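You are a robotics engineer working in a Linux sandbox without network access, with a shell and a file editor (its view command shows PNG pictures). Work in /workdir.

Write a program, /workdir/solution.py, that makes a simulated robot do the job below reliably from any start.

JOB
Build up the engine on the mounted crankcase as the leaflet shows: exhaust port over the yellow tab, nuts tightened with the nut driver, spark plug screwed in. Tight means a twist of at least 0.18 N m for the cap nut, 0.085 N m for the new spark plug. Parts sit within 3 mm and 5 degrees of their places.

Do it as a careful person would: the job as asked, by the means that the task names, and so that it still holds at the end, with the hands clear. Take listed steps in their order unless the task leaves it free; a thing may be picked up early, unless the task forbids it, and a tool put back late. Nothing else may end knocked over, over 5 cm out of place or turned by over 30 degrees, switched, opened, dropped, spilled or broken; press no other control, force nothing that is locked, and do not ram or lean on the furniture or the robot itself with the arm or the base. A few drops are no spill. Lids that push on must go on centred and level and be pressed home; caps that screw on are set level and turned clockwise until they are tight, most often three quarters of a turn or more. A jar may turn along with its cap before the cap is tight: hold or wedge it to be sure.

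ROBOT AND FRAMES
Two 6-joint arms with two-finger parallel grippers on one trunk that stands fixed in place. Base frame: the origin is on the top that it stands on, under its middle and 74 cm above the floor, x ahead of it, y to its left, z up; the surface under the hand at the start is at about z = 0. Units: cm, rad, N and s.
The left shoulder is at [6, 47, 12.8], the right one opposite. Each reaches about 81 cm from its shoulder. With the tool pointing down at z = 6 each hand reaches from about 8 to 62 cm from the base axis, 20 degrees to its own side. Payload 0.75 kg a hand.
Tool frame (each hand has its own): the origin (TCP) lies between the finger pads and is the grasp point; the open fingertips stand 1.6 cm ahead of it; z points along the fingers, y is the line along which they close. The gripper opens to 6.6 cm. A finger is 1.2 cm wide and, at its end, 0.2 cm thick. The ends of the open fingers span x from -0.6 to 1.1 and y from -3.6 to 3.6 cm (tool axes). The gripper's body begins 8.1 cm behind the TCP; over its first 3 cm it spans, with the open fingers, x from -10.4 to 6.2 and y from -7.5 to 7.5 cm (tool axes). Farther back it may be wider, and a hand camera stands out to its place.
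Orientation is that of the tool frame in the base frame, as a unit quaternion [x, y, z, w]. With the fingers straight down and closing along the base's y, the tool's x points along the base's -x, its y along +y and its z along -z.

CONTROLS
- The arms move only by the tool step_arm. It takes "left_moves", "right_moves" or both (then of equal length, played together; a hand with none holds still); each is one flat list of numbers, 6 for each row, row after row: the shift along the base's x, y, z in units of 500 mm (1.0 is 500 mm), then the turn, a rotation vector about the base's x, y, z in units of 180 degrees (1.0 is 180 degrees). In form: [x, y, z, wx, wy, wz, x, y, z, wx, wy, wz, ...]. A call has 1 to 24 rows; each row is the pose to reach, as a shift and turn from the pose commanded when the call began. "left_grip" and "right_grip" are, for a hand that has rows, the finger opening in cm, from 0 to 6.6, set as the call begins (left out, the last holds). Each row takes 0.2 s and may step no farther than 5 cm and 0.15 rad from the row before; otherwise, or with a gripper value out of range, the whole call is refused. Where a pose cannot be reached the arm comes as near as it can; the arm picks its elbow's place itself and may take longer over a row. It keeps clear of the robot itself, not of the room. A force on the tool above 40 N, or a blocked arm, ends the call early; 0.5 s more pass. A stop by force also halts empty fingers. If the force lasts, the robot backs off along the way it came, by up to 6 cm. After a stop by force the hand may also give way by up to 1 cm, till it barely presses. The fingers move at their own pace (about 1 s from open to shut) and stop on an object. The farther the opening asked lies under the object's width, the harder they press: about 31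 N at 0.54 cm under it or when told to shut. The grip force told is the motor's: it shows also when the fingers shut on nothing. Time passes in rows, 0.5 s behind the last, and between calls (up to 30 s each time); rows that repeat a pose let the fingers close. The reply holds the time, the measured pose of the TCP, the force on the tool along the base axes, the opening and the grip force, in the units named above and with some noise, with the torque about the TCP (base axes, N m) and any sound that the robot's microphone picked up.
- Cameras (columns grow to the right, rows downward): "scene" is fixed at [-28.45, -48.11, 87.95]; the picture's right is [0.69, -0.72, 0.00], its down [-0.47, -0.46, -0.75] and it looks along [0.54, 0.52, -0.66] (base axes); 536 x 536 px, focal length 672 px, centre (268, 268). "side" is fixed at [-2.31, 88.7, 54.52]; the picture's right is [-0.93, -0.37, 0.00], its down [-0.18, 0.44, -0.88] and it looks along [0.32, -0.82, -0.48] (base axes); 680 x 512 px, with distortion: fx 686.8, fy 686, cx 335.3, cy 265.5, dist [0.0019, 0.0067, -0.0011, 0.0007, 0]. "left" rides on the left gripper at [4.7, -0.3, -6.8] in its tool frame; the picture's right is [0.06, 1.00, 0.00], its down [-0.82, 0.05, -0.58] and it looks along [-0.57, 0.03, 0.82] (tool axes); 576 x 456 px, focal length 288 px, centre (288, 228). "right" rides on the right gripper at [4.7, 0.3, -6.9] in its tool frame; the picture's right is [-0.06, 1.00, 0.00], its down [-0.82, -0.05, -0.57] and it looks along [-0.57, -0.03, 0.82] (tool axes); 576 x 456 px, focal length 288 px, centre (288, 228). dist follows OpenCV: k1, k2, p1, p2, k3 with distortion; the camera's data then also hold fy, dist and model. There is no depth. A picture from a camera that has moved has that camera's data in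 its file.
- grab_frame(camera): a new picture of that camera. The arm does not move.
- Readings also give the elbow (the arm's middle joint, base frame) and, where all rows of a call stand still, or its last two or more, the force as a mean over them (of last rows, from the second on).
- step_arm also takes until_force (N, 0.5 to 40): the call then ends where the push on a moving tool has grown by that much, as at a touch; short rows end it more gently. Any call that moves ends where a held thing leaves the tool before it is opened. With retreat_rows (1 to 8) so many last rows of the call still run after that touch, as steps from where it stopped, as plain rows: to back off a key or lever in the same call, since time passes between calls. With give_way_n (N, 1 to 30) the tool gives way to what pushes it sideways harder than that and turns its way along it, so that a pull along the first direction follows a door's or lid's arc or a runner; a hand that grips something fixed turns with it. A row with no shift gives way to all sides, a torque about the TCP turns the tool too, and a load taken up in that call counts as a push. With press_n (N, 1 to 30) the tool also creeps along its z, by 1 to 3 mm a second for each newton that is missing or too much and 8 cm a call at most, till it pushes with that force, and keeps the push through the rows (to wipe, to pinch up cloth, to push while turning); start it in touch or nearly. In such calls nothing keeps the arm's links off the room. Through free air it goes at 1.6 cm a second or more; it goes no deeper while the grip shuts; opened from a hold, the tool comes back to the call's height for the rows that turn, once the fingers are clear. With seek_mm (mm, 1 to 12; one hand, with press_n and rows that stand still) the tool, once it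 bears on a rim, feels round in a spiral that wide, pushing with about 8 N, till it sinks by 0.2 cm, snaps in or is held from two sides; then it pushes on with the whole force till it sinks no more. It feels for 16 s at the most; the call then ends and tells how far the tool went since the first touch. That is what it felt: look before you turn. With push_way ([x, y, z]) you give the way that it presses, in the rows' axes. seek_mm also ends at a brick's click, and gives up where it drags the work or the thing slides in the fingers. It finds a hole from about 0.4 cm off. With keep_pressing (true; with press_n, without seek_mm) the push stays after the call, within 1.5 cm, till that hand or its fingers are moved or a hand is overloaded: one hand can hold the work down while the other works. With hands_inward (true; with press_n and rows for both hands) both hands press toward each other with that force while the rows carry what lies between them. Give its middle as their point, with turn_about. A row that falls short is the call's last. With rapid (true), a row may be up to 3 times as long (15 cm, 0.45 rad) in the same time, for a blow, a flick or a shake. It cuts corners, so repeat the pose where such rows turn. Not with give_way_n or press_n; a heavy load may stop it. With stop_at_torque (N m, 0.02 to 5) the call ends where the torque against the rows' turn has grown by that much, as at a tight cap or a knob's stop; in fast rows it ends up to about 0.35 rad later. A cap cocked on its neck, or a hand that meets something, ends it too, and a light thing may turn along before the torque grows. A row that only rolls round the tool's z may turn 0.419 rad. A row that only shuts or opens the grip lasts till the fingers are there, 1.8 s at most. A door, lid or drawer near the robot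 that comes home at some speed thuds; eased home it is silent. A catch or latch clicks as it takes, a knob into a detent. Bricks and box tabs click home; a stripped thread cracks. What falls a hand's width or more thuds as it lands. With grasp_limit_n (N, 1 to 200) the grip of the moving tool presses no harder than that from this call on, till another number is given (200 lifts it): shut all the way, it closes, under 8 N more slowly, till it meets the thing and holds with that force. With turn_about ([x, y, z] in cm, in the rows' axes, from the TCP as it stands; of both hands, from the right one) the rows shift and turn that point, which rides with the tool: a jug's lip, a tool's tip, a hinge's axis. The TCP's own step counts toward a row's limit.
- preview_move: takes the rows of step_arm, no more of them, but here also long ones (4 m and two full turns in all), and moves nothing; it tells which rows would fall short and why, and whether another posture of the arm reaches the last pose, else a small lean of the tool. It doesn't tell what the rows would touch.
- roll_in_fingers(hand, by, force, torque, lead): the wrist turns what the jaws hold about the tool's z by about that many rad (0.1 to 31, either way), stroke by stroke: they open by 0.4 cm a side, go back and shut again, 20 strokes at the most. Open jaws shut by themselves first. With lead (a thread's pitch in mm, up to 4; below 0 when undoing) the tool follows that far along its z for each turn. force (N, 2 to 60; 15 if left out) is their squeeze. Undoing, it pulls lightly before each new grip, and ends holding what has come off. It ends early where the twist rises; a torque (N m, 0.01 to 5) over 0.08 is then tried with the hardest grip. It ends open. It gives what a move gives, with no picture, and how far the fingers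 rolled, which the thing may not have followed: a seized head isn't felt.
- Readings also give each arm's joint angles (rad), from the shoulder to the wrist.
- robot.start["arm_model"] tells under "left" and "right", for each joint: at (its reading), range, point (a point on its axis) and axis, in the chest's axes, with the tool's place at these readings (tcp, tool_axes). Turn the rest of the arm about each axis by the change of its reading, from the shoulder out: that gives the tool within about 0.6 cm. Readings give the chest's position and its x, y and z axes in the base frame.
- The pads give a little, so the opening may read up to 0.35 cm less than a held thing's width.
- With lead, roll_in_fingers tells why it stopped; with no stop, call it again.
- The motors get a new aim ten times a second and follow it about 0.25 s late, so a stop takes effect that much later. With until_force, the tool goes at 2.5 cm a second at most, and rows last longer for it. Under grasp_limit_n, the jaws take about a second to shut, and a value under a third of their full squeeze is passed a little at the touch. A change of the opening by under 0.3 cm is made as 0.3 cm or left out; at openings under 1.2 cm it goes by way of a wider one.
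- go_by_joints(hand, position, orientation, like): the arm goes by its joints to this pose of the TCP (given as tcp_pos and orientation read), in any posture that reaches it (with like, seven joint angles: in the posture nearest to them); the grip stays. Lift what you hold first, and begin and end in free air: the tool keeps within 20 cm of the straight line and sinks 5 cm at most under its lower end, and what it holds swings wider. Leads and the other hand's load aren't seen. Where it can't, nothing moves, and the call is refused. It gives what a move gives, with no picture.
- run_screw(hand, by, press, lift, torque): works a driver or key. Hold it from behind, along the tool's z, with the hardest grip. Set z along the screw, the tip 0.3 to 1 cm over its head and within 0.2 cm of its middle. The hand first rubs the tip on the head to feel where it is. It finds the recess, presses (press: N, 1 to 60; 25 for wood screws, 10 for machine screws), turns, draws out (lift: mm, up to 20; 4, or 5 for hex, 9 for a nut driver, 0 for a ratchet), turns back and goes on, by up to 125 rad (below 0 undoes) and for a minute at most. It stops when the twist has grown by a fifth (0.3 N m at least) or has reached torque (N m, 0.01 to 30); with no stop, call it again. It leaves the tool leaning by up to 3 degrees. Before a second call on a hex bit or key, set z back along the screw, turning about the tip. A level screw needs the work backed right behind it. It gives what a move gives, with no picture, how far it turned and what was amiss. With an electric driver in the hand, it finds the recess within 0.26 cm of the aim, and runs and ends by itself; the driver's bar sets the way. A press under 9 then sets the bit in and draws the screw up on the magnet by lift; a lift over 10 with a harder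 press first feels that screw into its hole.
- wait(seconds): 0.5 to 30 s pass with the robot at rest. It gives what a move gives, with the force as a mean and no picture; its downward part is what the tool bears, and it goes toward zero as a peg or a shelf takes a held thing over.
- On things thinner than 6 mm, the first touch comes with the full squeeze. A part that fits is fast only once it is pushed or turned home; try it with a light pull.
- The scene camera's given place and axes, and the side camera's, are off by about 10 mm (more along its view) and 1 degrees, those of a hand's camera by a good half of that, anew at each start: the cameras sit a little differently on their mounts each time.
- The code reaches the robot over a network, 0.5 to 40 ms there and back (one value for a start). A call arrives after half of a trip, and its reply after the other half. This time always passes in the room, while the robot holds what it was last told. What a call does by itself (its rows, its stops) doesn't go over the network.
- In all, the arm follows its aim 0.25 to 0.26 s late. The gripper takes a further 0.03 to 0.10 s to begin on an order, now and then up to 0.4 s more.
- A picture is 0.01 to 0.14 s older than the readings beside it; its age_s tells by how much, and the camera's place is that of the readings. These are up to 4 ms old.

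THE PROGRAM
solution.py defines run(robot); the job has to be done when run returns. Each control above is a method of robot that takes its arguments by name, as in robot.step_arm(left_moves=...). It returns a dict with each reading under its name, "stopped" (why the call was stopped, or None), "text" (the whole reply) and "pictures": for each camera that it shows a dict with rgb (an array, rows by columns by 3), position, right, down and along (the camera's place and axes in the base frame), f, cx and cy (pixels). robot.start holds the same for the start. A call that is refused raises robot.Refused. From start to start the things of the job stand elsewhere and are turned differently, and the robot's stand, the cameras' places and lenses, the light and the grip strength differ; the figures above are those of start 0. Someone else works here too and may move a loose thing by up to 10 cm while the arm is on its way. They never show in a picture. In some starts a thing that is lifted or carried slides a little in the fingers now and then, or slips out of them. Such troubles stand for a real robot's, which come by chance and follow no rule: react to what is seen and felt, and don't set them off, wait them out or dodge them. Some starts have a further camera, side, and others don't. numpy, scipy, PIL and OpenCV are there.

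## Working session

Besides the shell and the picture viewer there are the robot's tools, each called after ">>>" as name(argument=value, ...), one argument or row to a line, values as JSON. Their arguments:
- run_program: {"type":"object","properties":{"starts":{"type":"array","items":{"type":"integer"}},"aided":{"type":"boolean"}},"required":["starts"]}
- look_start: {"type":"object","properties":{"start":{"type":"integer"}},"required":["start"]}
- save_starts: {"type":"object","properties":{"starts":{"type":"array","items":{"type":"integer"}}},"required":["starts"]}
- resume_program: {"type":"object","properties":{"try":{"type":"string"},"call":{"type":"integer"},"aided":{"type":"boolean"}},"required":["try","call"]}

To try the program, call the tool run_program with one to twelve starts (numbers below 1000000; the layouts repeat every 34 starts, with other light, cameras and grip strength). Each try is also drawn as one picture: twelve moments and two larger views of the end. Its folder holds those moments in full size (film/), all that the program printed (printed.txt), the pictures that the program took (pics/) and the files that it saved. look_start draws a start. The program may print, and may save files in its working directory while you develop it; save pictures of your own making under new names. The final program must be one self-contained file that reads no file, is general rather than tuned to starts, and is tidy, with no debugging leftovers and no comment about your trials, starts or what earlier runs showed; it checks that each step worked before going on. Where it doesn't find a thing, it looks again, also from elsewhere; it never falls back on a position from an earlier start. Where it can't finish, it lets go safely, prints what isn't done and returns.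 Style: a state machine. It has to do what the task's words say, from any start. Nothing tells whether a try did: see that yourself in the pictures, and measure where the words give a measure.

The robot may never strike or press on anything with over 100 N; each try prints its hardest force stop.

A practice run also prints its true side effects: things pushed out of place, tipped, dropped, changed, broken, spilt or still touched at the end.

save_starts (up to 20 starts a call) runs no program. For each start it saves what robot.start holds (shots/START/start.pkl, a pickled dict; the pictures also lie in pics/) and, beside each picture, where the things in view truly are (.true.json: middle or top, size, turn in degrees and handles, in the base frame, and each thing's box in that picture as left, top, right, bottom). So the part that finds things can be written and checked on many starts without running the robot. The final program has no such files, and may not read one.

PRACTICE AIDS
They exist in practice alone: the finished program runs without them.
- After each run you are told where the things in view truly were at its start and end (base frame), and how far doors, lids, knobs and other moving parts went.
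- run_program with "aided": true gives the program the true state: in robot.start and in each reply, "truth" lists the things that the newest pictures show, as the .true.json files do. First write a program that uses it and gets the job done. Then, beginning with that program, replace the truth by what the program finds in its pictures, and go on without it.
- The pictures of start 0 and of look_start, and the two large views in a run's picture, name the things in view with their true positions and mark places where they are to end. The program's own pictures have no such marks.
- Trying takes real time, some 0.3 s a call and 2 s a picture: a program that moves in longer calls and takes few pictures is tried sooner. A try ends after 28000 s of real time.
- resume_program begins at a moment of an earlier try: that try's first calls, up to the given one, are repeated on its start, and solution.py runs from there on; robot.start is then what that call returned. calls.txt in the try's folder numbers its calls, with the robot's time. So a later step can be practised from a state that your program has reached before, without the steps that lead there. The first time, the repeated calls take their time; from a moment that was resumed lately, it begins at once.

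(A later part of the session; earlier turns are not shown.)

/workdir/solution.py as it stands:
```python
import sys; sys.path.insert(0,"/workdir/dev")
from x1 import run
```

```bash
cd /workdir && ls && ls src dev && wc -l src/* && cat build.py && cat src/a_geometry.py src/b_arm.py
```

```text
__pycache__
build.py
dev
mont.py
pics
runs
shots
solution.py
src
start0
view
dev:
__pycache__
ba.py
ba2.py
crank.pkl
data.py
eng.py
f_things_old.txt
fitarm.py
found_010_start0.pkl
found_011_start1.pkl
found_011_start10.pkl
found_011_start13.pkl
found_011_start22.pkl
found_016_start11.pkl
found_016_start14.pkl
found_016_start2.pkl
found_016_start23.pkl
found_016_start25.pkl
found_016_start26.pkl
found_016_start27.pkl
found_016_start30.pkl
found_016_start31.pkl
found_016_start32.pkl
found_016_start4.pkl
found_016_start8.pkl
fr2.py
fr3.py
harness.py
k_job_old.txt
kin.py
o1.txt
o2.txt
off.py
pba.py
rect.py
scene_010_start0.pkl
scene_011_start1.pkl
scene_011_start10.pkl
scene_011_start13.pkl
scene_011_start22.pkl
scene_016_start11.pkl
scene_016_start14.pkl
scene_016_start2.pkl
scene_016_start23.pkl
scene_016_start25.pkl
scene_016_start26.pkl
scene_016_start27.pkl
scene_016_start30.pkl
scene_016_start31.pkl
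scene_016_start32.pkl
scene_016_start4.pkl
scene_016_start8.pkl
sf.py
src_old
t1.py
t10.py
t11.py
t12.py
t13.py
t14.py
t15.py
t16.py
t17.py
t18.py
t19.py
t2.py
t20.py
t21.py
t22.py
t23.py
t24.py
t25.py
t26.py
t27.py
t28.py
t29.py
t3.py
t30.py
t31.py
t32.py
t33.py
t34.py
t35.py
t4.py
t5.py
t6.py
t7.py
t8.py
t9.py
u1.py
u10.py
u11.py
u12.py
u13.py
u14.py
u15.py
u2.py
u3.py
u4.py
u5.py
u6.py
u7.py
u8.py
u9.py
x1.py
x2.py
x3.py

src:
a_geometry.py
b_arm.py
c_view.py
d_calibrate.py
e_outline.py
f_things.py
g_find.py
h_plan.py
i_scene.py
  112 src/a_geometry.py
  220 src/b_arm.py
  120 src/c_view.py
  147 src/d_calibrate.py
  114 src/e_outline.py
  135 src/f_things.py
   74 src/g_find.py
  102 src/h_plan.py
  115 src/i_scene.py
 1139 total
import glob,sys
def source(): return ''.join(open(f).read() for f in sorted(glob.glob('/workdir/src/[a-z]_*.py')))
if __name__=='__main__':
    open('/workdir/dev/eng.py','w').write(source())
    if 'final' in sys.argv: open('/workdir/solution.py','w').write(source())
"""Builds up the blower engine: gaskets, barrel, head, cap nuts and spark plug.

Lengths are in cm and angles in rad. The arms' readings are off by some degrees, so the program first
calibrates both arms from hand-camera pictures; all planning is then done in that calibrated frame.
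"""
import collections
import itertools

import cv2
import numpy as np
from scipy import ndimage
from scipy.sparse import csgraph
from scipy.spatial.transform import Rotation

# ----------------------------------------------------------------------------- geometry

X, Y, Z = np.eye(3)
DEG = np.pi / 180


def vec(*values):
    return np.array(values, float)


def norm(v):
    return np.linalg.norm(v, axis=-1)


def unit(v):
    return v / (norm(v)[..., None] + 1e-12)


def turn(w):
    """Rotation matrix of a rotation vector."""
    return cv2.Rodrigues(np.array(w, float))[0]


def turn_of(R):
    """Rotation vector of a rotation matrix."""
    return Rotation.from_matrix(R).as_rotvec()


def wrap(angle, period=2 * np.pi):
    return (angle + period / 2) % period - period / 2


def skew(v):
    return np.cross(np.eye(3), v[..., None, :])


class Pose:
    """A rigid transform: position p and axes R (as columns)."""

    def __init__(self, p=(0, 0, 0), R=np.eye(3)):
        self.p, self.R = np.array(p, float), np.array(R, float)

    def __matmul__(self, other):
        return Pose(self(other.p), self.R @ other.R)

    def __call__(self, points):
        return np.asarray(points, float) @ self.R.T + self.p

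    def local(self, points):
        return (np.asarray(points, float) - self.p) @ self.R

    def inv(self):
        return Pose(-self.p @ self.R, self.R.T)

    def moved(self, shift, rotation=(0, 0, 0)):
        """Shifted and turned about its own origin, along the parent's axes."""
        return Pose(self.p + shift, turn(rotation) @ self.R)

    def raised(self, height):
        return self.moved(height * Z)

    def to(self, other):
        """The shift and turn that lead to the other pose."""
        return np.r_[other.p - self.p, turn_of(other.R @ self.R.T)]

    @property
    def yaw(self):
        return np.arctan2(self.R[1, 0], self.R[0, 0])

    @property
    def tilt(self):
        return np.arccos(np.clip(self.R[2, 2], -1, 1))


def upright(p, yaw=0.0):
    return Pose(p, turn(yaw * Z))


def axes_along(direction):
    """Axes whose z lies along a direction and whose y is level."""
    return turn(np.arctan2(direction[1], direction[0]) * Z) @ turn(np.arctan2(norm(direction[:2]), direction[2]) * Y)


def pointing_down(yaw, pitch=0.0, lean=0.0):
    """Tool axes with the fingers down; the camera is on the side opposite to yaw."""
    return turn(yaw * Z) @ turn(pitch * Y) @ turn(lean * X) @ np.diag([-1.0, 1.0, -1.0])


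def box_points(low, high, gap=2.0):
    axes = [np.linspace(a, b, 2 + int((b - a) / gap)) for a, b in zip(low, high)]
    points = np.array(list(itertools.product(*axes)))
    return points[np.any((points == low) | (points == high), 1)]


def jacobian(function, x, step=1e-3):
    """How the pose function(x) shifts and turns with each element of x."""
    here = function(x)
    return np.array([here.to(function(x + step * e)) for e in np.eye(len(x))]).T / step


# ----------------------------------------------------------------------------- arms

UPPER_ARM, ELBOW_BEND, FOREARM, HAND = np.hypot(30, 6), np.arctan2(6, 30), 30.0, 19.97
JOINT_LOW = vec(-2.95, -1.75, 0.42, -2.95, 0.25, -2.92)
JOINT_HIGH = vec(2.95, 1.17, 3.0, 2.95, 2.13, 2.92)
# How far each joint trails its aim as it turns down or up: a constant, and a part for each link that gravity pulls on.
FRICTION_LAG = DEG * np.array([
    [(-0.2, 0, 0, 0), (-0.85, -1.6, -0.75, -0.35), (0.3, 0, -1.25, -0.34), (-0.15, 0, 0, 0), (-0.15, 0, 0, -0.13), (-0.17, 0, 0, 0)],
    [(0.14, 0, 0, 0), (0.35, -0.64, -0.2, -0.05), (0.45, 0, -0.45, -0.11), (0.2, 0, 0, 0), (0.19, 0, 0, -0.24), (0.2, 0, 0, 0)]])
OPEN = 6.6


class Trouble(Exception):
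    """A step did not work out."""


class Arm:
    """One arm: its calibrated kinematics and its moves.

    q are joint angles as they are read. The calibration holds the joints' offsets (0:6), the shift and turn of
    the hand camera on its mount (6:12), and the shift and tilt of the arm's base (12:17).
    """

    def __init__(self, robot, side):
        self.robot, self.side = robot, side
        self.sign = -1 if side == "left" else 1
        self.shoulder = vec(6, -47 * self.sign, 12.8)
        self.calibration = np.zeros(17)
        self.bias = np.zeros(3)
        self.friction = FRICTION_LAG.copy()
        self.take_readings(robot.start)
        self.aim = self.read
        self.mount = self.read.inv() @ camera_pose(robot.start["pictures"][side])

    # kinematics

    def links(self, q):
        """Elbow, wrist and tool pose of the ideal arm."""
        waist, slope = turn(self.sign * q[0] * Z), q[1] + q[2]
        elbow = self.shoulder + UPPER_ARM * waist @ vec(np.sin(q[1] + ELBOW_BEND), 0, np.cos(q[1] + ELBOW_BEND))
        fore = waist @ turn(slope * Y)
        wrist = elbow + FOREARM * fore[:, 2]
        R = fore @ turn(self.sign * q[3] * Z) @ turn(q[4] * Y) @ turn(self.sign * q[5] * Z)
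        return elbow, wrist, Pose(wrist + HAND * R[:, 2], R)

    def ideal_pose(self, q):
        return self.links(q)[2]

    def ideal_joints(self, pose):
        wrist = pose.p - HAND * pose.R[:, 2] - self.shoulder
        waist = np.arctan2(wrist[1], wrist[0])
        cosine = np.clip((wrist @ wrist - UPPER_ARM ** 2 - FOREARM ** 2) / (2 * UPPER_ARM * FOREARM), -1, 1)
        bend = np.arccos(cosine)
        slope = np.arctan2(norm(wrist[:2]), wrist[2]) - np.arctan2(FOREARM * np.sin(bend), UPPER_ARM + FOREARM * cosine)
        M = (turn(waist * Z) @ turn((slope + bend) * Y)).T @ pose.R
        return vec(self.sign * waist, slope - ELBOW_BEND, bend + ELBOW_BEND, self.sign * np.arctan2(M[1, 2], M[0, 2]),
                   np.arccos(np.clip(M[2, 2], -1, 1)), self.sign * np.arctan2(M[2, 1], -M[2, 0]))

    def base_error(self, calibration):
        R = turn(np.r_[calibration[15:17], 0])
        return Pose(self.shoulder + calibration[12:15] - R @ self.shoulder, R)

    def tool_at(self, q, calibration=None):
        c = self.calibration if calibration is None else calibration
        return self.base_error(c) @ self.ideal_pose(q + c[:6])

    def camera_on_tool(self, calibration=None):
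        c = self.calibration if calibration is None else calibration
        return self.mount.moved(c[6:9], c[9:12])

    def camera_at(self, q, calibration=None):
        return self.tool_at(q, calibration) @ self.camera_on_tool(calibration)

    def joints_for(self, tool):
        return self.ideal_joints(self.base_error(self.calibration).inv() @ tool) - self.calibration[:6]

    def reaches(self, tool, margin=0.0):
        q = self.joints_for(tool)
        return bool(np.all(q > JOINT_LOW + margin) and np.all(q < JOINT_HIGH - margin))

    def lag_band(self, q):
        """The lags between which friction holds each joint still."""
        hand = turn((q[1] + q[2]) * Y) @ turn(q[3] * Z) @ turn(q[4] * Y)
        return self.friction @ vec(1, np.sin(q[1] + ELBOW_BEND), np.sin(q[1] + q[2]), hand[0, 2])

    @property
    def tool(self):
        return self.tool_at(self.q)

    # readings

    def take_readings(self, reply):
        """The joint readings give the better orientation, the pose reading the better position."""
        angles = np.array(reply[self.side + "_joint angles"], float)[[0, 1, 3, 4, 5, 6]]
        self.read = Pose(reply[self.side + "_tcp_pos"] + self.bias, self.ideal_pose(angles).R)
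        self.q = self.ideal_joints(self.read)
        self.width = reply[self.side + "_width"]
        self.torque = reply[self.side + "_moment"][2]
        self.force = np.array(reply[self.side + "_wrist_force"], float)
        self.reply = reply

    def learn_bias(self, views):
        """Parts the camera's given place on the tool from a constant offset in the pose readings."""
        rates = np.concatenate([np.c_[view.read.R, np.eye(3)] for view in views])
        found = np.linalg.lstsq(rates, np.concatenate([view.given.p - view.read.p for view in views]), rcond=None)[0]
        self.mount = Pose(found[:3], Rotation.from_matrix([view.read.R.T @ view.given.R for view in views]).mean().as_matrix())
        self.aim, self.bias = self.aim.moved(found[3:] - self.bias), found[3:]
        self.take_readings(self.reply)

    def call(self, control, **arguments):
        """Calls a control that leaves the arm's aim where the arm ends."""
        self.take_readings(getattr(self.robot, control)(**arguments))
        return self.reply

    def look(self):
        return View(self, self.robot.grab_frame(camera=self.side)["pictures"][self.side])

    # moves

    def play(self, aims, grip=None, **options):
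        """Plays ideal tool poses as rows. Returns why the arm was stopped, or None."""
        for first in range(0, len(aims), 20):
            chunk = aims[first:first + 20]
            rows = np.array([self.aim.to(aim) for aim in chunk]) / vec(50, 50, 50, np.pi, np.pi, np.pi)
            arguments = {self.side + "_moves": rows.ravel().tolist(), **options}
            if grip is not None and first == 0:
                arguments[self.side + "_grip"] = float(np.clip(grip, 0, OPEN))
            stopped = self.call("step_arm", **arguments)["stopped"]
            self.aim = self.read if stopped else chunk[-1]
            if stopped:
                return stopped
        return None

    def follow(self, path, grip=None, insist=False, wait=0, rest=0, **options):
        """Runs through joint angles, each joint aimed ahead by the lag that its friction causes."""
        lag = self.ideal_joints(self.aim) - self.q
        beyond = (lag - np.clip(lag, *self.lag_band(self.q))) * insist
        aims, last = [self.aim], self.q
        for q in path:
            low, high = self.lag_band(q) + (np.minimum(beyond, 0), np.maximum(beyond, 0))
            lag, last = np.clip(lag + 10 * (q - last), low, high), q
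            aims += steps_between(aims[-1], self.ideal_pose(q + lag), 4.9, 0.44 if options.get("rapid") else 0.147)
        return self.play(aims[:1] * wait + aims[1:] + aims[-1:] * rest, grip, **options)

    def swing(self, tool, grip=None, pace=1.0):
        """Goes to a pose by the joints, through free air."""
        start, goal = self.q, self.joints_for(tool)
        fine = np.linspace(start, goal, 61)
        poses = [self.ideal_pose(q) for q in fine]
        effort = np.r_[0, np.cumsum([max(norm(d[:3]) / 4.2, norm(d[3:]) / 0.135) + 1e-6
                                     for d in (a.to(b) for a, b in zip(poses, poses[1:]))])] / pace
        count = int(np.ceil(effort[-1]))
        marks = np.r_[np.linspace(0, 1, count + 1)[1:-1], 1 - 0.35 / count, 1] * effort[-1]
        path = [start + (goal - start) * s for s in np.interp(marks, effort, np.linspace(0, 1, 61))]
        if self.follow(path, grip, rest=1):
            raise Trouble("the %s arm was stopped on its way" % self.side)
        lag = self.ideal_joints(self.aim) - self.q
        for j in np.flatnonzero(abs(goal - start) > 3 * DEG):
            way = int(goal[j] > start[j])
            self.friction[way, j, 0] += 0.12 * np.clip(lag[j] - self.lag_band(self.q)[way, j], -0.6 * DEG, 0.6 * DEG)

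    def glide(self, tool, step=1.5, grip=None, **options):
        """Goes to a pose in a straight line. Returns why the arm was stopped, or None."""
        path = [self.joints_for(pose) for pose in steps_between(self.tool, tool, step, 0.12)]
        return self.follow(path, grip, **options)

    def settle(self, tool, point, within=0.1, tries=4):
        """Nudges the waist and the wrist till a point of the tool is over its place. Returns the miss sideways."""
        tip, free = Pose(point), [0, 3, 4, 5]
        scale = vec(within, within, np.inf, 1.2 * DEG, 1.2 * DEG, 0.6 * DEG)
        for attempt in range(tries + 1):
            miss = (self.tool @ tip).to(tool @ tip)
            trace("   miss", miss[:3], miss[3:] / DEG)
            if (norm(miss[:2]) < within * (1 + 0.15 * attempt) and abs(miss[5]) < 1.0 * DEG) or attempt == tries:
                return norm(miss[:2])
            J = jacobian(lambda q: self.tool_at(q) @ tip, self.q) / scale[:, None]
            change = np.zeros(6)
            change[free] = np.linalg.lstsq(J[:, free], miss / scale, rcond=None)[0]
            self.follow([self.q + np.where(abs(change) > 0.04 * DEG, change, 0)], insist=True, rest=1)

    def descend(self, tool, point, heights, within=0.12):
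        """Comes down to a pose by way of some heights over it, and centres a point of the tool at each."""
        for height in heights:
            for insist in (False, True, True):
                if self.tool(point)[2] - tool(point)[2] > height + 0.2:
                    if self.glide(tool.raised(height), 0.5, insist=insist):
                        raise Trouble("the %s hand met something on its way down" % self.side)
            self.settle(tool.raised(height), point, within)

    def twist(self, thing, grasp, angle, step=0.14, sink=0.0, **options):
        """Turns a held thing clockwise about the upright through its origin, from the pose given."""
        shares = np.linspace(0, 1, int(np.ceil(abs(angle) / step)) + 1)[1:]
        path = [self.joints_for(thing.moved(-share * sink * Z, -share * angle * Z) @ grasp.inv()) for share in shares]
        return self.follow(path, **options, **({"rapid": True} if step > 0.147 else {}))

    def press(self, way, force, rows=2, **options):
        """Creeps along a direction till it pushes with the force."""
        stopped = self.play([self.aim] * rows, press_n=force, push_way=way.tolist(), **options)
        self.aim = self.ideal_pose(self.q + self.lag_band(self.q).mean(0))
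        return stopped

    def anchor(self):
        """Makes the arm's aim known again after a control that moved it by itself. Only in free air."""
        quaternion = Rotation.from_matrix(self.read.R).as_quat()
        aim = self.read
        self.call("go_by_joints", hand=self.side, position=(aim.p - self.bias).tolist(), orientation=quaternion.tolist())
        self.aim = aim

    def set_grip(self, width, force=None):
        options = {} if force is None else {"grasp_limit_n": force}
        self.play([self.aim] * (1 if force is None else 5), width, **options)


def steps_between(start, goal, shift, angle):
    """Poses on the straight way to the goal, no farther apart than given."""
    way = start.to(goal)
    count = max(1, int(np.ceil(max(norm(way[:3]) / shift, norm(way[3:]) / angle))))
    return [start.moved(way[:3] * k / count, way[3:] * k / count) for k in range(1, count + 1)]
```

```bash
cd /workdir && cat src/c_view.py src/d_calibrate.py src/e_outline.py
```

```text
# ----------------------------------------------------------------------------- pictures

FOCAL, CENTRE, COLUMNS, ROWS = 288.0, vec(287.5, 227.5), 576, 456
LENS = np.array([[FOCAL, 0, CENTRE[0]], [0, FOCAL, CENTRE[1]], [0, 0, 1]])
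PIXELS = np.stack(np.meshgrid(np.arange(COLUMNS), np.arange(ROWS)), -1).astype(np.float32)
TIP_Z, TIP_X = 1.6, 0.35


def hand_at(point, yaw, pitch=0.0, lean=0.0):
    """The tool pose that has the middle of the fingertips at a point."""
    R = pointing_down(yaw, pitch, lean)
    return Pose(point - R @ vec(TIP_X, 0, TIP_Z), R)


def camera_pose(picture):
    u, _, vt = np.linalg.svd(np.array([picture["right"], picture["down"], picture["along"]], float).T)
    return Pose(picture["position"], u @ vt)


def project(camera, points):
    local = camera.local(points)
    return FOCAL * local[..., :2] / np.maximum(local[..., 2:], 0.5) + CENTRE


def sample(image, pixels):
    """The image's values at pixel places (rows by columns by 2)."""
    pixels = np.asarray(pixels, np.float32)
    return cv2.remap(image, pixels[..., 0], pixels[..., 1], cv2.INTER_LINEAR, borderMode=cv2.BORDER_REPLICATE)


def finger_edges(width, side):
    """Start and end of a finger's three outer edges as its camera sees them (tool frame)."""
    inner, outer = side * width / 2, side * (width / 2 + 0.11)
    top, low = vec(0.854, inner, TIP_Z), vec(-0.161, inner, TIP_Z)
    back = vec(0.854, outer, TIP_Z)
    along_back, along_low = vec(0.191, side * 0.467, -1), vec(-0.36, side * 0.1, -1)
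    return [(back + 0.15 * along_back, back + 3.0 * along_back),
            (low + 0.2 * (top - low), top + 0.15 * (low - top)),
            (low + 4.5 * along_low, low + 0.2 * along_low)]


class View:
    """A picture of a hand camera, with the arm's posture when it was taken."""

    def __init__(self, arm, picture):
        self.arm, self.width = arm, arm.width
        self.rgb = np.ascontiguousarray(picture["rgb"], np.uint8)
        self.read, self.given = arm.read.moved(-arm.bias), camera_pose(picture)
        self.place()

    def place(self, margin=5):
        """Takes the camera's pose and the fingers' outline from the arm's calibration."""
        self.q = self.arm.ideal_joints(self.given @ self.arm.mount.inv())
        self.tool, self.camera = self.arm.tool_at(self.q), self.arm.camera_at(self.q)
        hidden = np.zeros((ROWS, COLUMNS), np.uint8)
        for side in (-1, 1):
            (back, far_back), _, (far_low, low) = (project(self.arm.camera_on_tool(), np.array(edge))
                                                   for edge in finger_edges(self.width, side))
            knuckle = far_back + 0.15 * (far_back - back)
            outline = [back - 0.06 * (far_back - back), knuckle, knuckle + (side * 200, -12), knuckle + (side * 900, 200),
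                       low + 4 * (far_low - low), low - 0.05 * (far_low - low)]
            cv2.fillPoly(hidden, [np.round(outline).astype(np.int32)], 1)
        self.free = 1 - cv2.dilate(hidden, np.ones((2 * margin + 1,) * 2, np.uint8))
        self.free[[0, 1, -2, -1]] = self.free[:, [0, 1, -2, -1]] = 0

    def project(self, points):
        return project(self.camera, points)

    def shows(self, pixels):
        column, row = np.moveaxis(np.clip(np.round(pixels), 0, (COLUMNS - 1, ROWS - 1)).astype(int), -1, 0)
        return self.free[row, column] > 0

    def rays(self, pixels):
        return unit(np.concatenate([(pixels - CENTRE) / FOCAL, np.ones_like(pixels[..., :1])], -1) @ self.camera.R.T)

    def weight(self):
        """How well each pixel shows the table: steeply from above is best."""
        steep = np.maximum(-self.rays(PIXELS[4::8, 4::8])[..., 2] - 0.45, 0).astype(np.float32) / 0.55
        return cv2.resize(steep, (COLUMNS, ROWS)) * self.free

    def colours(self, points):
        """The logarithms of the colours at points."""
        return np.log(sample(self.rgb, self.project(points)[None])[0] + 12.0)

    def paint(self, image, points, value):
        """Fills what the hull of some points covers."""
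        points = points[self.camera.local(points)[:, 2] > 1]
        if len(points) > 2:
            cv2.fillConvexPoly(image, cv2.convexHull(self.project(points).round().astype(np.int32)), value)


def find_edges(image, pixels, normals, reach, polarity=0):
    """How far along each normal the best edge lies, and its contrast. Polarity 1 asks for dark to light."""
    steps = np.arange(-reach - 1.5, reach + 1.6, 0.5)
    along = normals[:, ::-1] * (1, -1)
    profile = sum(sample(image, (pixels + k * along)[:, None] + steps[:, None] * normals[:, None]).astype(np.float32)
                  for k in (-1, 0, 1)) / 3
    rise = profile[:, 4:] - profile[:, :-4]
    contrast = np.maximum(polarity * rise.mean(-1), 0) if polarity else np.sqrt((rise ** 2).mean(-1))
    left, middle, right = contrast[:, :-2], contrast[:, 1:-1], contrast[:, 2:]
    steps = steps[3:-3]
    score = np.where((middle >= left) & (middle > right), np.sqrt(middle) * np.exp(-0.5 * (steps / reach) ** 2), 0)
    pick = np.arange(len(pixels)), score.argmax(1)
    bend = np.minimum(left[pick] - 2 * middle[pick] + right[pick], -1e-3)
    return steps[pick[1]] + np.clip(0.25 * (left[pick] - right[pick]) / bend, -0.3, 0.3), middle[pick] * (score[pick] > 0)


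def image_normals(camera, points, tangents):
    pixels = project(camera, points)
    along = unit(project(camera, points + 0.05 * tangents) - pixels)
    return pixels, along[:, ::-1] * (1, -1)


def pixel_gradient(camera, points):
    """How the pixel of each point moves with the point (n by 2 by 3)."""
    local = camera.local(points)
    depth = np.maximum(local[:, 2], 0.5)[:, None]
    return FOCAL / depth[..., None] * (camera.R.T[:2] - (local[:, :2] / depth)[..., None] * camera.R[:, 2])


# ----------------------------------------------------------------------------- calibration

CALIBRATION_SPREAD = np.r_[vec(1, 0.7, 0.7, 3, 3, 3) * DEG, [0.6] * 3, [0.5 * DEG] * 3, [0.12] * 3, [0.25 * DEG] * 2]


def table_mask(rgb):
    red, green, blue = np.moveaxis(cv2.GaussianBlur(rgb, (0, 0), 1).astype(np.float32) + 1, -1, 0)
    return ((green > 1.06 * red) & (green < 1.7 * red) & (green > 1.04 * blue) & (green > 50)).astype(np.uint8)


def feature_tracks(views):
    """Spots seen in several views, each as a list of (view, pixel, whether it lies on the table top)."""
    sift, matcher = cv2.SIFT_create(contrastThreshold=0.008, enable_precise_upscale=True), cv2.BFMatcher()
    pixels, looks, on_table, parent = [], [], [], {}
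    for view in views:
        grey = cv2.cvtColor(view.rgb, cv2.COLOR_RGB2GRAY)
        spots, descriptors = sift.detectAndCompute(grey, cv2.erode(view.free, np.ones((9, 9))))
        room = cv2.distanceTransform(table_mask(view.rgb), cv2.DIST_L2, 3)
        pixels.append(np.array([s.pt for s in spots]))
        looks.append(descriptors)
        on_table.append([room[int(s.pt[1]), int(s.pt[0])] > 1.5 * s.size + 2 for s in spots])

    def root(item):
        while parent.setdefault(item, item) != item:
            item = parent[item]
        return item

    for a, b in itertools.combinations([k for k in range(len(views)) if len(pixels[k]) > 12], 2):
        pairs = np.array([(m.queryIdx, m.trainIdx) for m, rival in matcher.knnMatch(looks[a], looks[b], k=2)
                          if m.distance < 0.75 * rival.distance])
        if len(pairs) >= 12:
            _, agree = cv2.findEssentialMat(pixels[a][pairs[:, 0]], pixels[b][pairs[:, 1]], LENS, cv2.RANSAC, 0.999, 0.8, 300)
            if agree is not None and agree.sum() >= 10:
                for i, j in pairs[agree.ravel() > 0]:
                    parent[root((a, i))] = root((b, j))
    tracks = {}
    for k, i in list(parent):
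        tracks.setdefault(root((k, i)), []).append((k, pixels[k][i], on_table[k][i]))
    return [track for track in tracks.values() if len({k for k, _, _ in track}) == len(track)]


def rough_mount(arm, width, image):
    """The shift of the camera on its mount that puts the open fingers' tips where the picture shows them."""
    grey = cv2.GaussianBlur(image[..., 1], (0, 0), 1)
    dark = cv2.morphologyEx((grey < 0.55 * np.median(grey[:150])).astype(np.uint8), cv2.MORPH_OPEN, np.ones((3, 3)))
    labels, tips = cv2.connectedComponents(dark)[1], []
    for columns in (slice(60, 280), slice(296, 516)):
        half = labels[:, columns]
        rows, cols = np.nonzero(half == 1 + np.bincount(half[300:].ravel(), minlength=2)[1:].argmax())
        if not len(rows):
            raise Trouble("the %s camera does not show the fingers" % arm.side)
        tips.append((columns.start + cols[rows == rows.min()].mean(), rows.min() - 1))
    corners, shift = np.array([(0.854, side * (width / 2 + 0.11), TIP_Z) for side in (-1, 1)]), np.zeros(3)
    for _ in range(4):
        camera = arm.mount.moved(shift)
        shift += np.linalg.lstsq(pixel_gradient(camera, corners).reshape(4, 3), (project(camera, corners) - tips).ravel(),
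                                 rcond=None)[0]
    return shift


def fit_mount(arm, outlines):
    """Fits the camera's mount to the fingers' edges in (opening, picture) pairs. Returns its information matrix."""
    arm.calibration[6:12] = np.r_[rough_mount(arm, *outlines[0]), 0, 0, 0]
    for reach in (8, 6, 4, 3, 2, 2):
        camera, H = arm.camera_on_tool(), np.diag(CALIBRATION_SPREAD[6:12] ** -2)
        g = H @ arm.calibration[6:12]
        for (width, image), side in itertools.product(outlines, (-1, 1)):
            inside = project(camera, vec(0.3, side * (width / 2 + 0.6), -0.4))
            for (start, end), count in zip(finger_edges(width, side), (20, 10, 20)):
                points = np.linspace(start, end, count)
                pixels, normals = image_normals(camera, points, unit(end - start))
                normals *= np.sign(((pixels - inside) * normals).sum(1))[:, None]
                offsets, contrast = find_edges(image, pixels, normals, reach, polarity=1)
                moves = np.einsum("ni,nij->nj", normals, pixel_gradient(camera, points))
                rates = np.c_[-moves, np.cross(moves, points - camera.p)]
                weight = (contrast > 15) * (5 / reach) ** 2 / (1 + (3 * offsets / reach) ** 2)
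                H += rates.T * weight @ rates
                g -= rates.T * weight @ offsets
        arm.calibration[6:12] -= np.linalg.solve(H, g)
    return H


def calibrate(arms, views, finger_views):
    """Bundle adjustment of both arms' calibrations. Returns the spots' places and the median miss in pixels."""
    prior = np.diag(np.tile(CALIBRATION_SPREAD ** -2, 2))
    for k, arm in enumerate(arms):
        own = [view for view in views if view.arm is arm]
        outlines = [(own[-1].width, np.percentile([view.rgb for view in own], 60, 0).astype(np.uint8))]
        outlines += [(view.width, view.rgb) for view in finger_views if view.arm is arm]
        arm.calibration = np.zeros(17)
        arm.learn_bias(own)
        prior[17 * k + 6:17 * k + 12, 17 * k + 6:17 * k + 12] = fit_mount(arm, outlines)
        for view in own:
            view.place()
    spots, flat, seen = [], [], []
    for track in feature_tracks(views):
        across = [np.eye(3) - np.outer(ray, ray) for ray in (views[k].rays(pixel) for k, pixel, _ in track)]
        if np.linalg.eigvalsh(sum(across))[0] > 0.015:
            spot = np.linalg.solve(sum(across), sum(m @ views[k].camera.p for m, (k, _, _) in zip(across, track)))
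            if -8 < spot[2] < 30:
                seen += [(k, len(spots), *pixel) for k, pixel, _ in track]
                spots.append(spot)
                flat.append(all(on_table for _, _, on_table in track))
    if len(spots) < 60:
        raise Trouble("the pictures show too little to calibrate the arms")
    spots, flat, seen = np.array(spots), np.array(flat), np.array(seen)
    view_of, spot_of, pixels = seen[:, 0].astype(int), seen[:, 1].astype(int), seen[:, 2:]
    owner = [arms.index(view.arm) for view in views]
    first = np.array([arm.calibration for arm in arms])
    state = first.copy()
    for step in range(26):
        scale = max(0.6, 20 * 0.7 ** step)
        if step % 6 == 0:
            twists = np.zeros((len(views), 6, 2, 17))
            for twist, view, k in zip(twists, views, owner):
                twist[:, k] = jacobian(lambda c: view.arm.camera_at(view.q, c), state[k])
        miss, by_spot, by_state = np.zeros((len(seen), 2)), np.zeros((len(seen), 2, 3)), np.zeros((len(seen), 2, 34))
        for index, (view, k) in enumerate(zip(views, owner)):
            rows, camera = view_of == index, view.arm.camera_at(view.q, state[k])
            points = spots[spot_of[rows]]
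            miss[rows], by_spot[rows] = project(camera, points) - pixels[rows], pixel_gradient(camera, points)
            by_state[rows] = np.concatenate([-by_spot[rows], by_spot[rows] @ skew(points - camera.p)], 2) \
                @ twists[index].reshape(6, 34)
        weight = 2 * (1 + (norm(miss) / scale) ** 2) ** (-0.5 if step < 14 else -1)
        by_spot, by_state, wmiss = by_spot * weight[:, None, None], by_state * weight[:, None, None], miss * weight[:, None]
        spot_h, spot_g, link = np.tile(np.eye(3) * 1e-3, (len(spots), 1, 1)), np.zeros((len(spots), 3)), np.zeros((len(spots), 34, 3))
        np.add.at(spot_h, spot_of, by_spot.transpose(0, 2, 1) @ by_spot)
        np.add.at(spot_g, spot_of, np.einsum("nij,ni->nj", by_spot, wmiss))
        np.add.at(link, spot_of, by_state.transpose(0, 2, 1) @ by_spot)
        level = flat * (20 / scale) ** 2 / (1 + (4 * spots[:, 2] / scale) ** 2) ** 2
        spot_h[:, 2, 2] += level
        spot_g[:, 2] += level * spots[:, 2]
        spot_h, rates = np.linalg.inv(spot_h), by_state.reshape(-1, 34)
        H = rates.T @ rates + prior - np.einsum("mij,mkj->ik", link @ spot_h, link)
        g = rates.T @ wmiss.ravel() + prior @ (state - first).ravel() - np.einsum("mij,mj->i", link @ spot_h, spot_g)
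        change = -np.linalg.solve(H, g)
        state += change.reshape(2, 17)
        spots -= np.einsum("mij,mj->mi", spot_h, spot_g + change @ link)
    for arm, calibration in zip(arms, state):
        arm.calibration = calibration
    for view in views:
        view.place()
    worst = np.zeros(len(spots))
    np.maximum.at(worst, spot_of, norm(miss))
    return spots[worst < 1.0], float(np.median(norm(miss)))


# ----------------------------------------------------------------------------- shapes and their outlines

Fit = collections.namedtuple("Fit", "pose share count")


def ring(radius, z, corners=24, centre=(0, 0)):
    """A regular polygon whose sides touch a circle; one side faces +y."""
    angles = np.pi / 2 + (np.arange(corners) + 0.5) * 2 * np.pi / corners
    return np.c_[centre + radius / np.cos(np.pi / corners) * np.c_[np.cos(angles), np.sin(angles)], np.full(corners, z)]


def square(half_x, half_y, z, rounding=0.0):
    if not rounding:
        return ring(1, z, 4) * (half_x, half_y, 1)
    points = ring(rounding, z)
    return points + np.sign(points) * (half_x - rounding, half_y - rounding, 0)


def block(low, high):
    """A box as a solid."""
    middle, half = np.add(low, high) / 2, np.subtract(high, low) / 2
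    return [middle + square(half[0], half[1], z) for z in (-half[2], half[2])]


def turned(*profile, corners=24, centre=(0, 0)):
    """The solids between successive (radius, height) pairs."""
    rings = [ring(radius, z, corners, centre) for radius, z in profile]
    return list(zip(rings, rings[1:]))


class Shape:
    """Convex solids, each between a lower and an upper ring of corners, and flat rings drawn on them as marks.

    Mute solids hide what lies behind them, but their own edges are not looked for.
    """

    def __init__(self, solids=(), marks=(), mute=(), gap=0.15):
        edges, self.planes = [], []
        for k, (low, high) in enumerate([*solids, *mute]):
            ahead = np.roll(low, -1, 0), np.roll(high, -1, 0)
            sides = unit(np.cross(ahead[0] - low, high - low))
            caps = [sign * unit(np.cross(rim, after).sum(0)) for sign, rim, after in zip((-1, 1), (low, high), ahead)]
            normals = np.r_[sides, caps]
            self.planes.append((normals, (normals * np.r_[low, low[:1], high[:1]]).sum(1)))
            if k < len(solids):
                edges += zip(low, high, np.roll(sides, 1, 0), sides)
                for rim, after, cap in zip((low, high), ahead, caps):
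                    edges += zip(rim, after, sides, itertools.repeat(cap))
        for mark in marks:
            edges += zip(mark, np.roll(mark, -1, 0), itertools.repeat(Z), itertools.repeat(-Z))
        samples, run = [], 0.0
        for start, end, one, other in edges:
            length = norm(end - start)
            samples += [(start + (end - start) * along / length, unit(end - start), one, other)
                        for along in np.arange((gap / 2 - run) % gap, length, gap)]
            run += length
        self.samples = np.array(samples).reshape(-1, 4, 3)

    def hides(self, points, eye):
        hidden = np.zeros(len(points), bool)
        for normals, offsets in self.planes:
            depth, rate = offsets - 0.02 - points @ normals.T, (eye - points) @ normals.T + 1e-9
            cut = depth / rate
            hidden |= np.where(rate < 0, cut, 0).max(1) < np.where(rate > 0, cut, 1).min(1)
        return hidden

    def outline(self, eye):
        """The points and tangents of the edges that show from an eye (in the shape's own frame)."""
        points, tangents, one, other = self.samples.transpose(1, 0, 2)
        facing = [((eye - points) * normals).sum(1) > 0 for normals in (one, other)]
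        shown = np.flatnonzero(np.where((one * other).sum(1) < 0.9, facing[0] | facing[1], facing[0] != facing[1]))
        shown = shown[~self.hides(points[shown], eye)]
        return points[shown], tangents[shown]


def match_outline(view, shape, pose, reach):
    """The outline's visible points with their normals in the picture, and the edges found along these."""
    points, tangents = shape.outline(pose.local(view.camera.p))
    points = pose(points)
    pixels, normals = image_normals(view.camera, points, tangents @ pose.R.T)
    shown = view.shows(pixels) & view.shows(pixels + min(reach, 3) * normals) & view.shows(pixels - min(reach, 3) * normals)
    if not shown.any():
        return points[:0], normals[:0], np.zeros(0), np.zeros(0)
    return (points[shown], normals[shown], *find_edges(view.rgb, pixels[shown], normals[shown], reach))


def fit_outline(views, shape, pose, spread, reaches=(6, 4, 2.5, 2), axes=np.eye(3)):
    """Moves a thing's pose till its outline lies on the edges in the views.

    spread is how far the pose may be off: shifts along and turns about the given axes. Returns the pose, the share
    of the visible outline that the pictures bear out, and the number of such points.
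    """
    frame = np.kron(np.eye(2), axes)
    first, stiffness = pose, frame / np.maximum(spread, 1e-4) ** 2 @ frame.T
    for reach in reaches:
        rates, offsets, strong = [], [], []
        for view in views:
            points, normals, found, contrast = match_outline(view, shape, pose, reach)
            moves = np.einsum("ni,nij->nj", normals, pixel_gradient(view.camera, points))
            rates.append(np.c_[moves, np.cross(points - pose.p, moves)])
            offsets.append(found)
            strong.append(np.clip((contrast - 4) / 12, 0, 1))
        rates, offsets, strong = map(np.concatenate, (rates, offsets, strong))
        if len(offsets) < 12:
            return Fit(first, 0.0, 0.0)
        change, drift = np.zeros(6), first.to(pose)
        for scale in (reach, reach / 2, reach / 3, reach / 4):
            weight = strong / (1 + ((offsets - rates @ change) / scale) ** 2) ** 2 / max(scale, 1) ** 2
            change = np.linalg.solve(rates.T * weight @ rates + stiffness, rates.T * weight @ offsets - stiffness @ drift)
        pose = pose.moved(change[:3], change[3:])
    borne = strong * (abs(offsets - rates @ change) < 1.2)
    return Fit(pose, float(borne.mean()), float(borne.sum()))
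```

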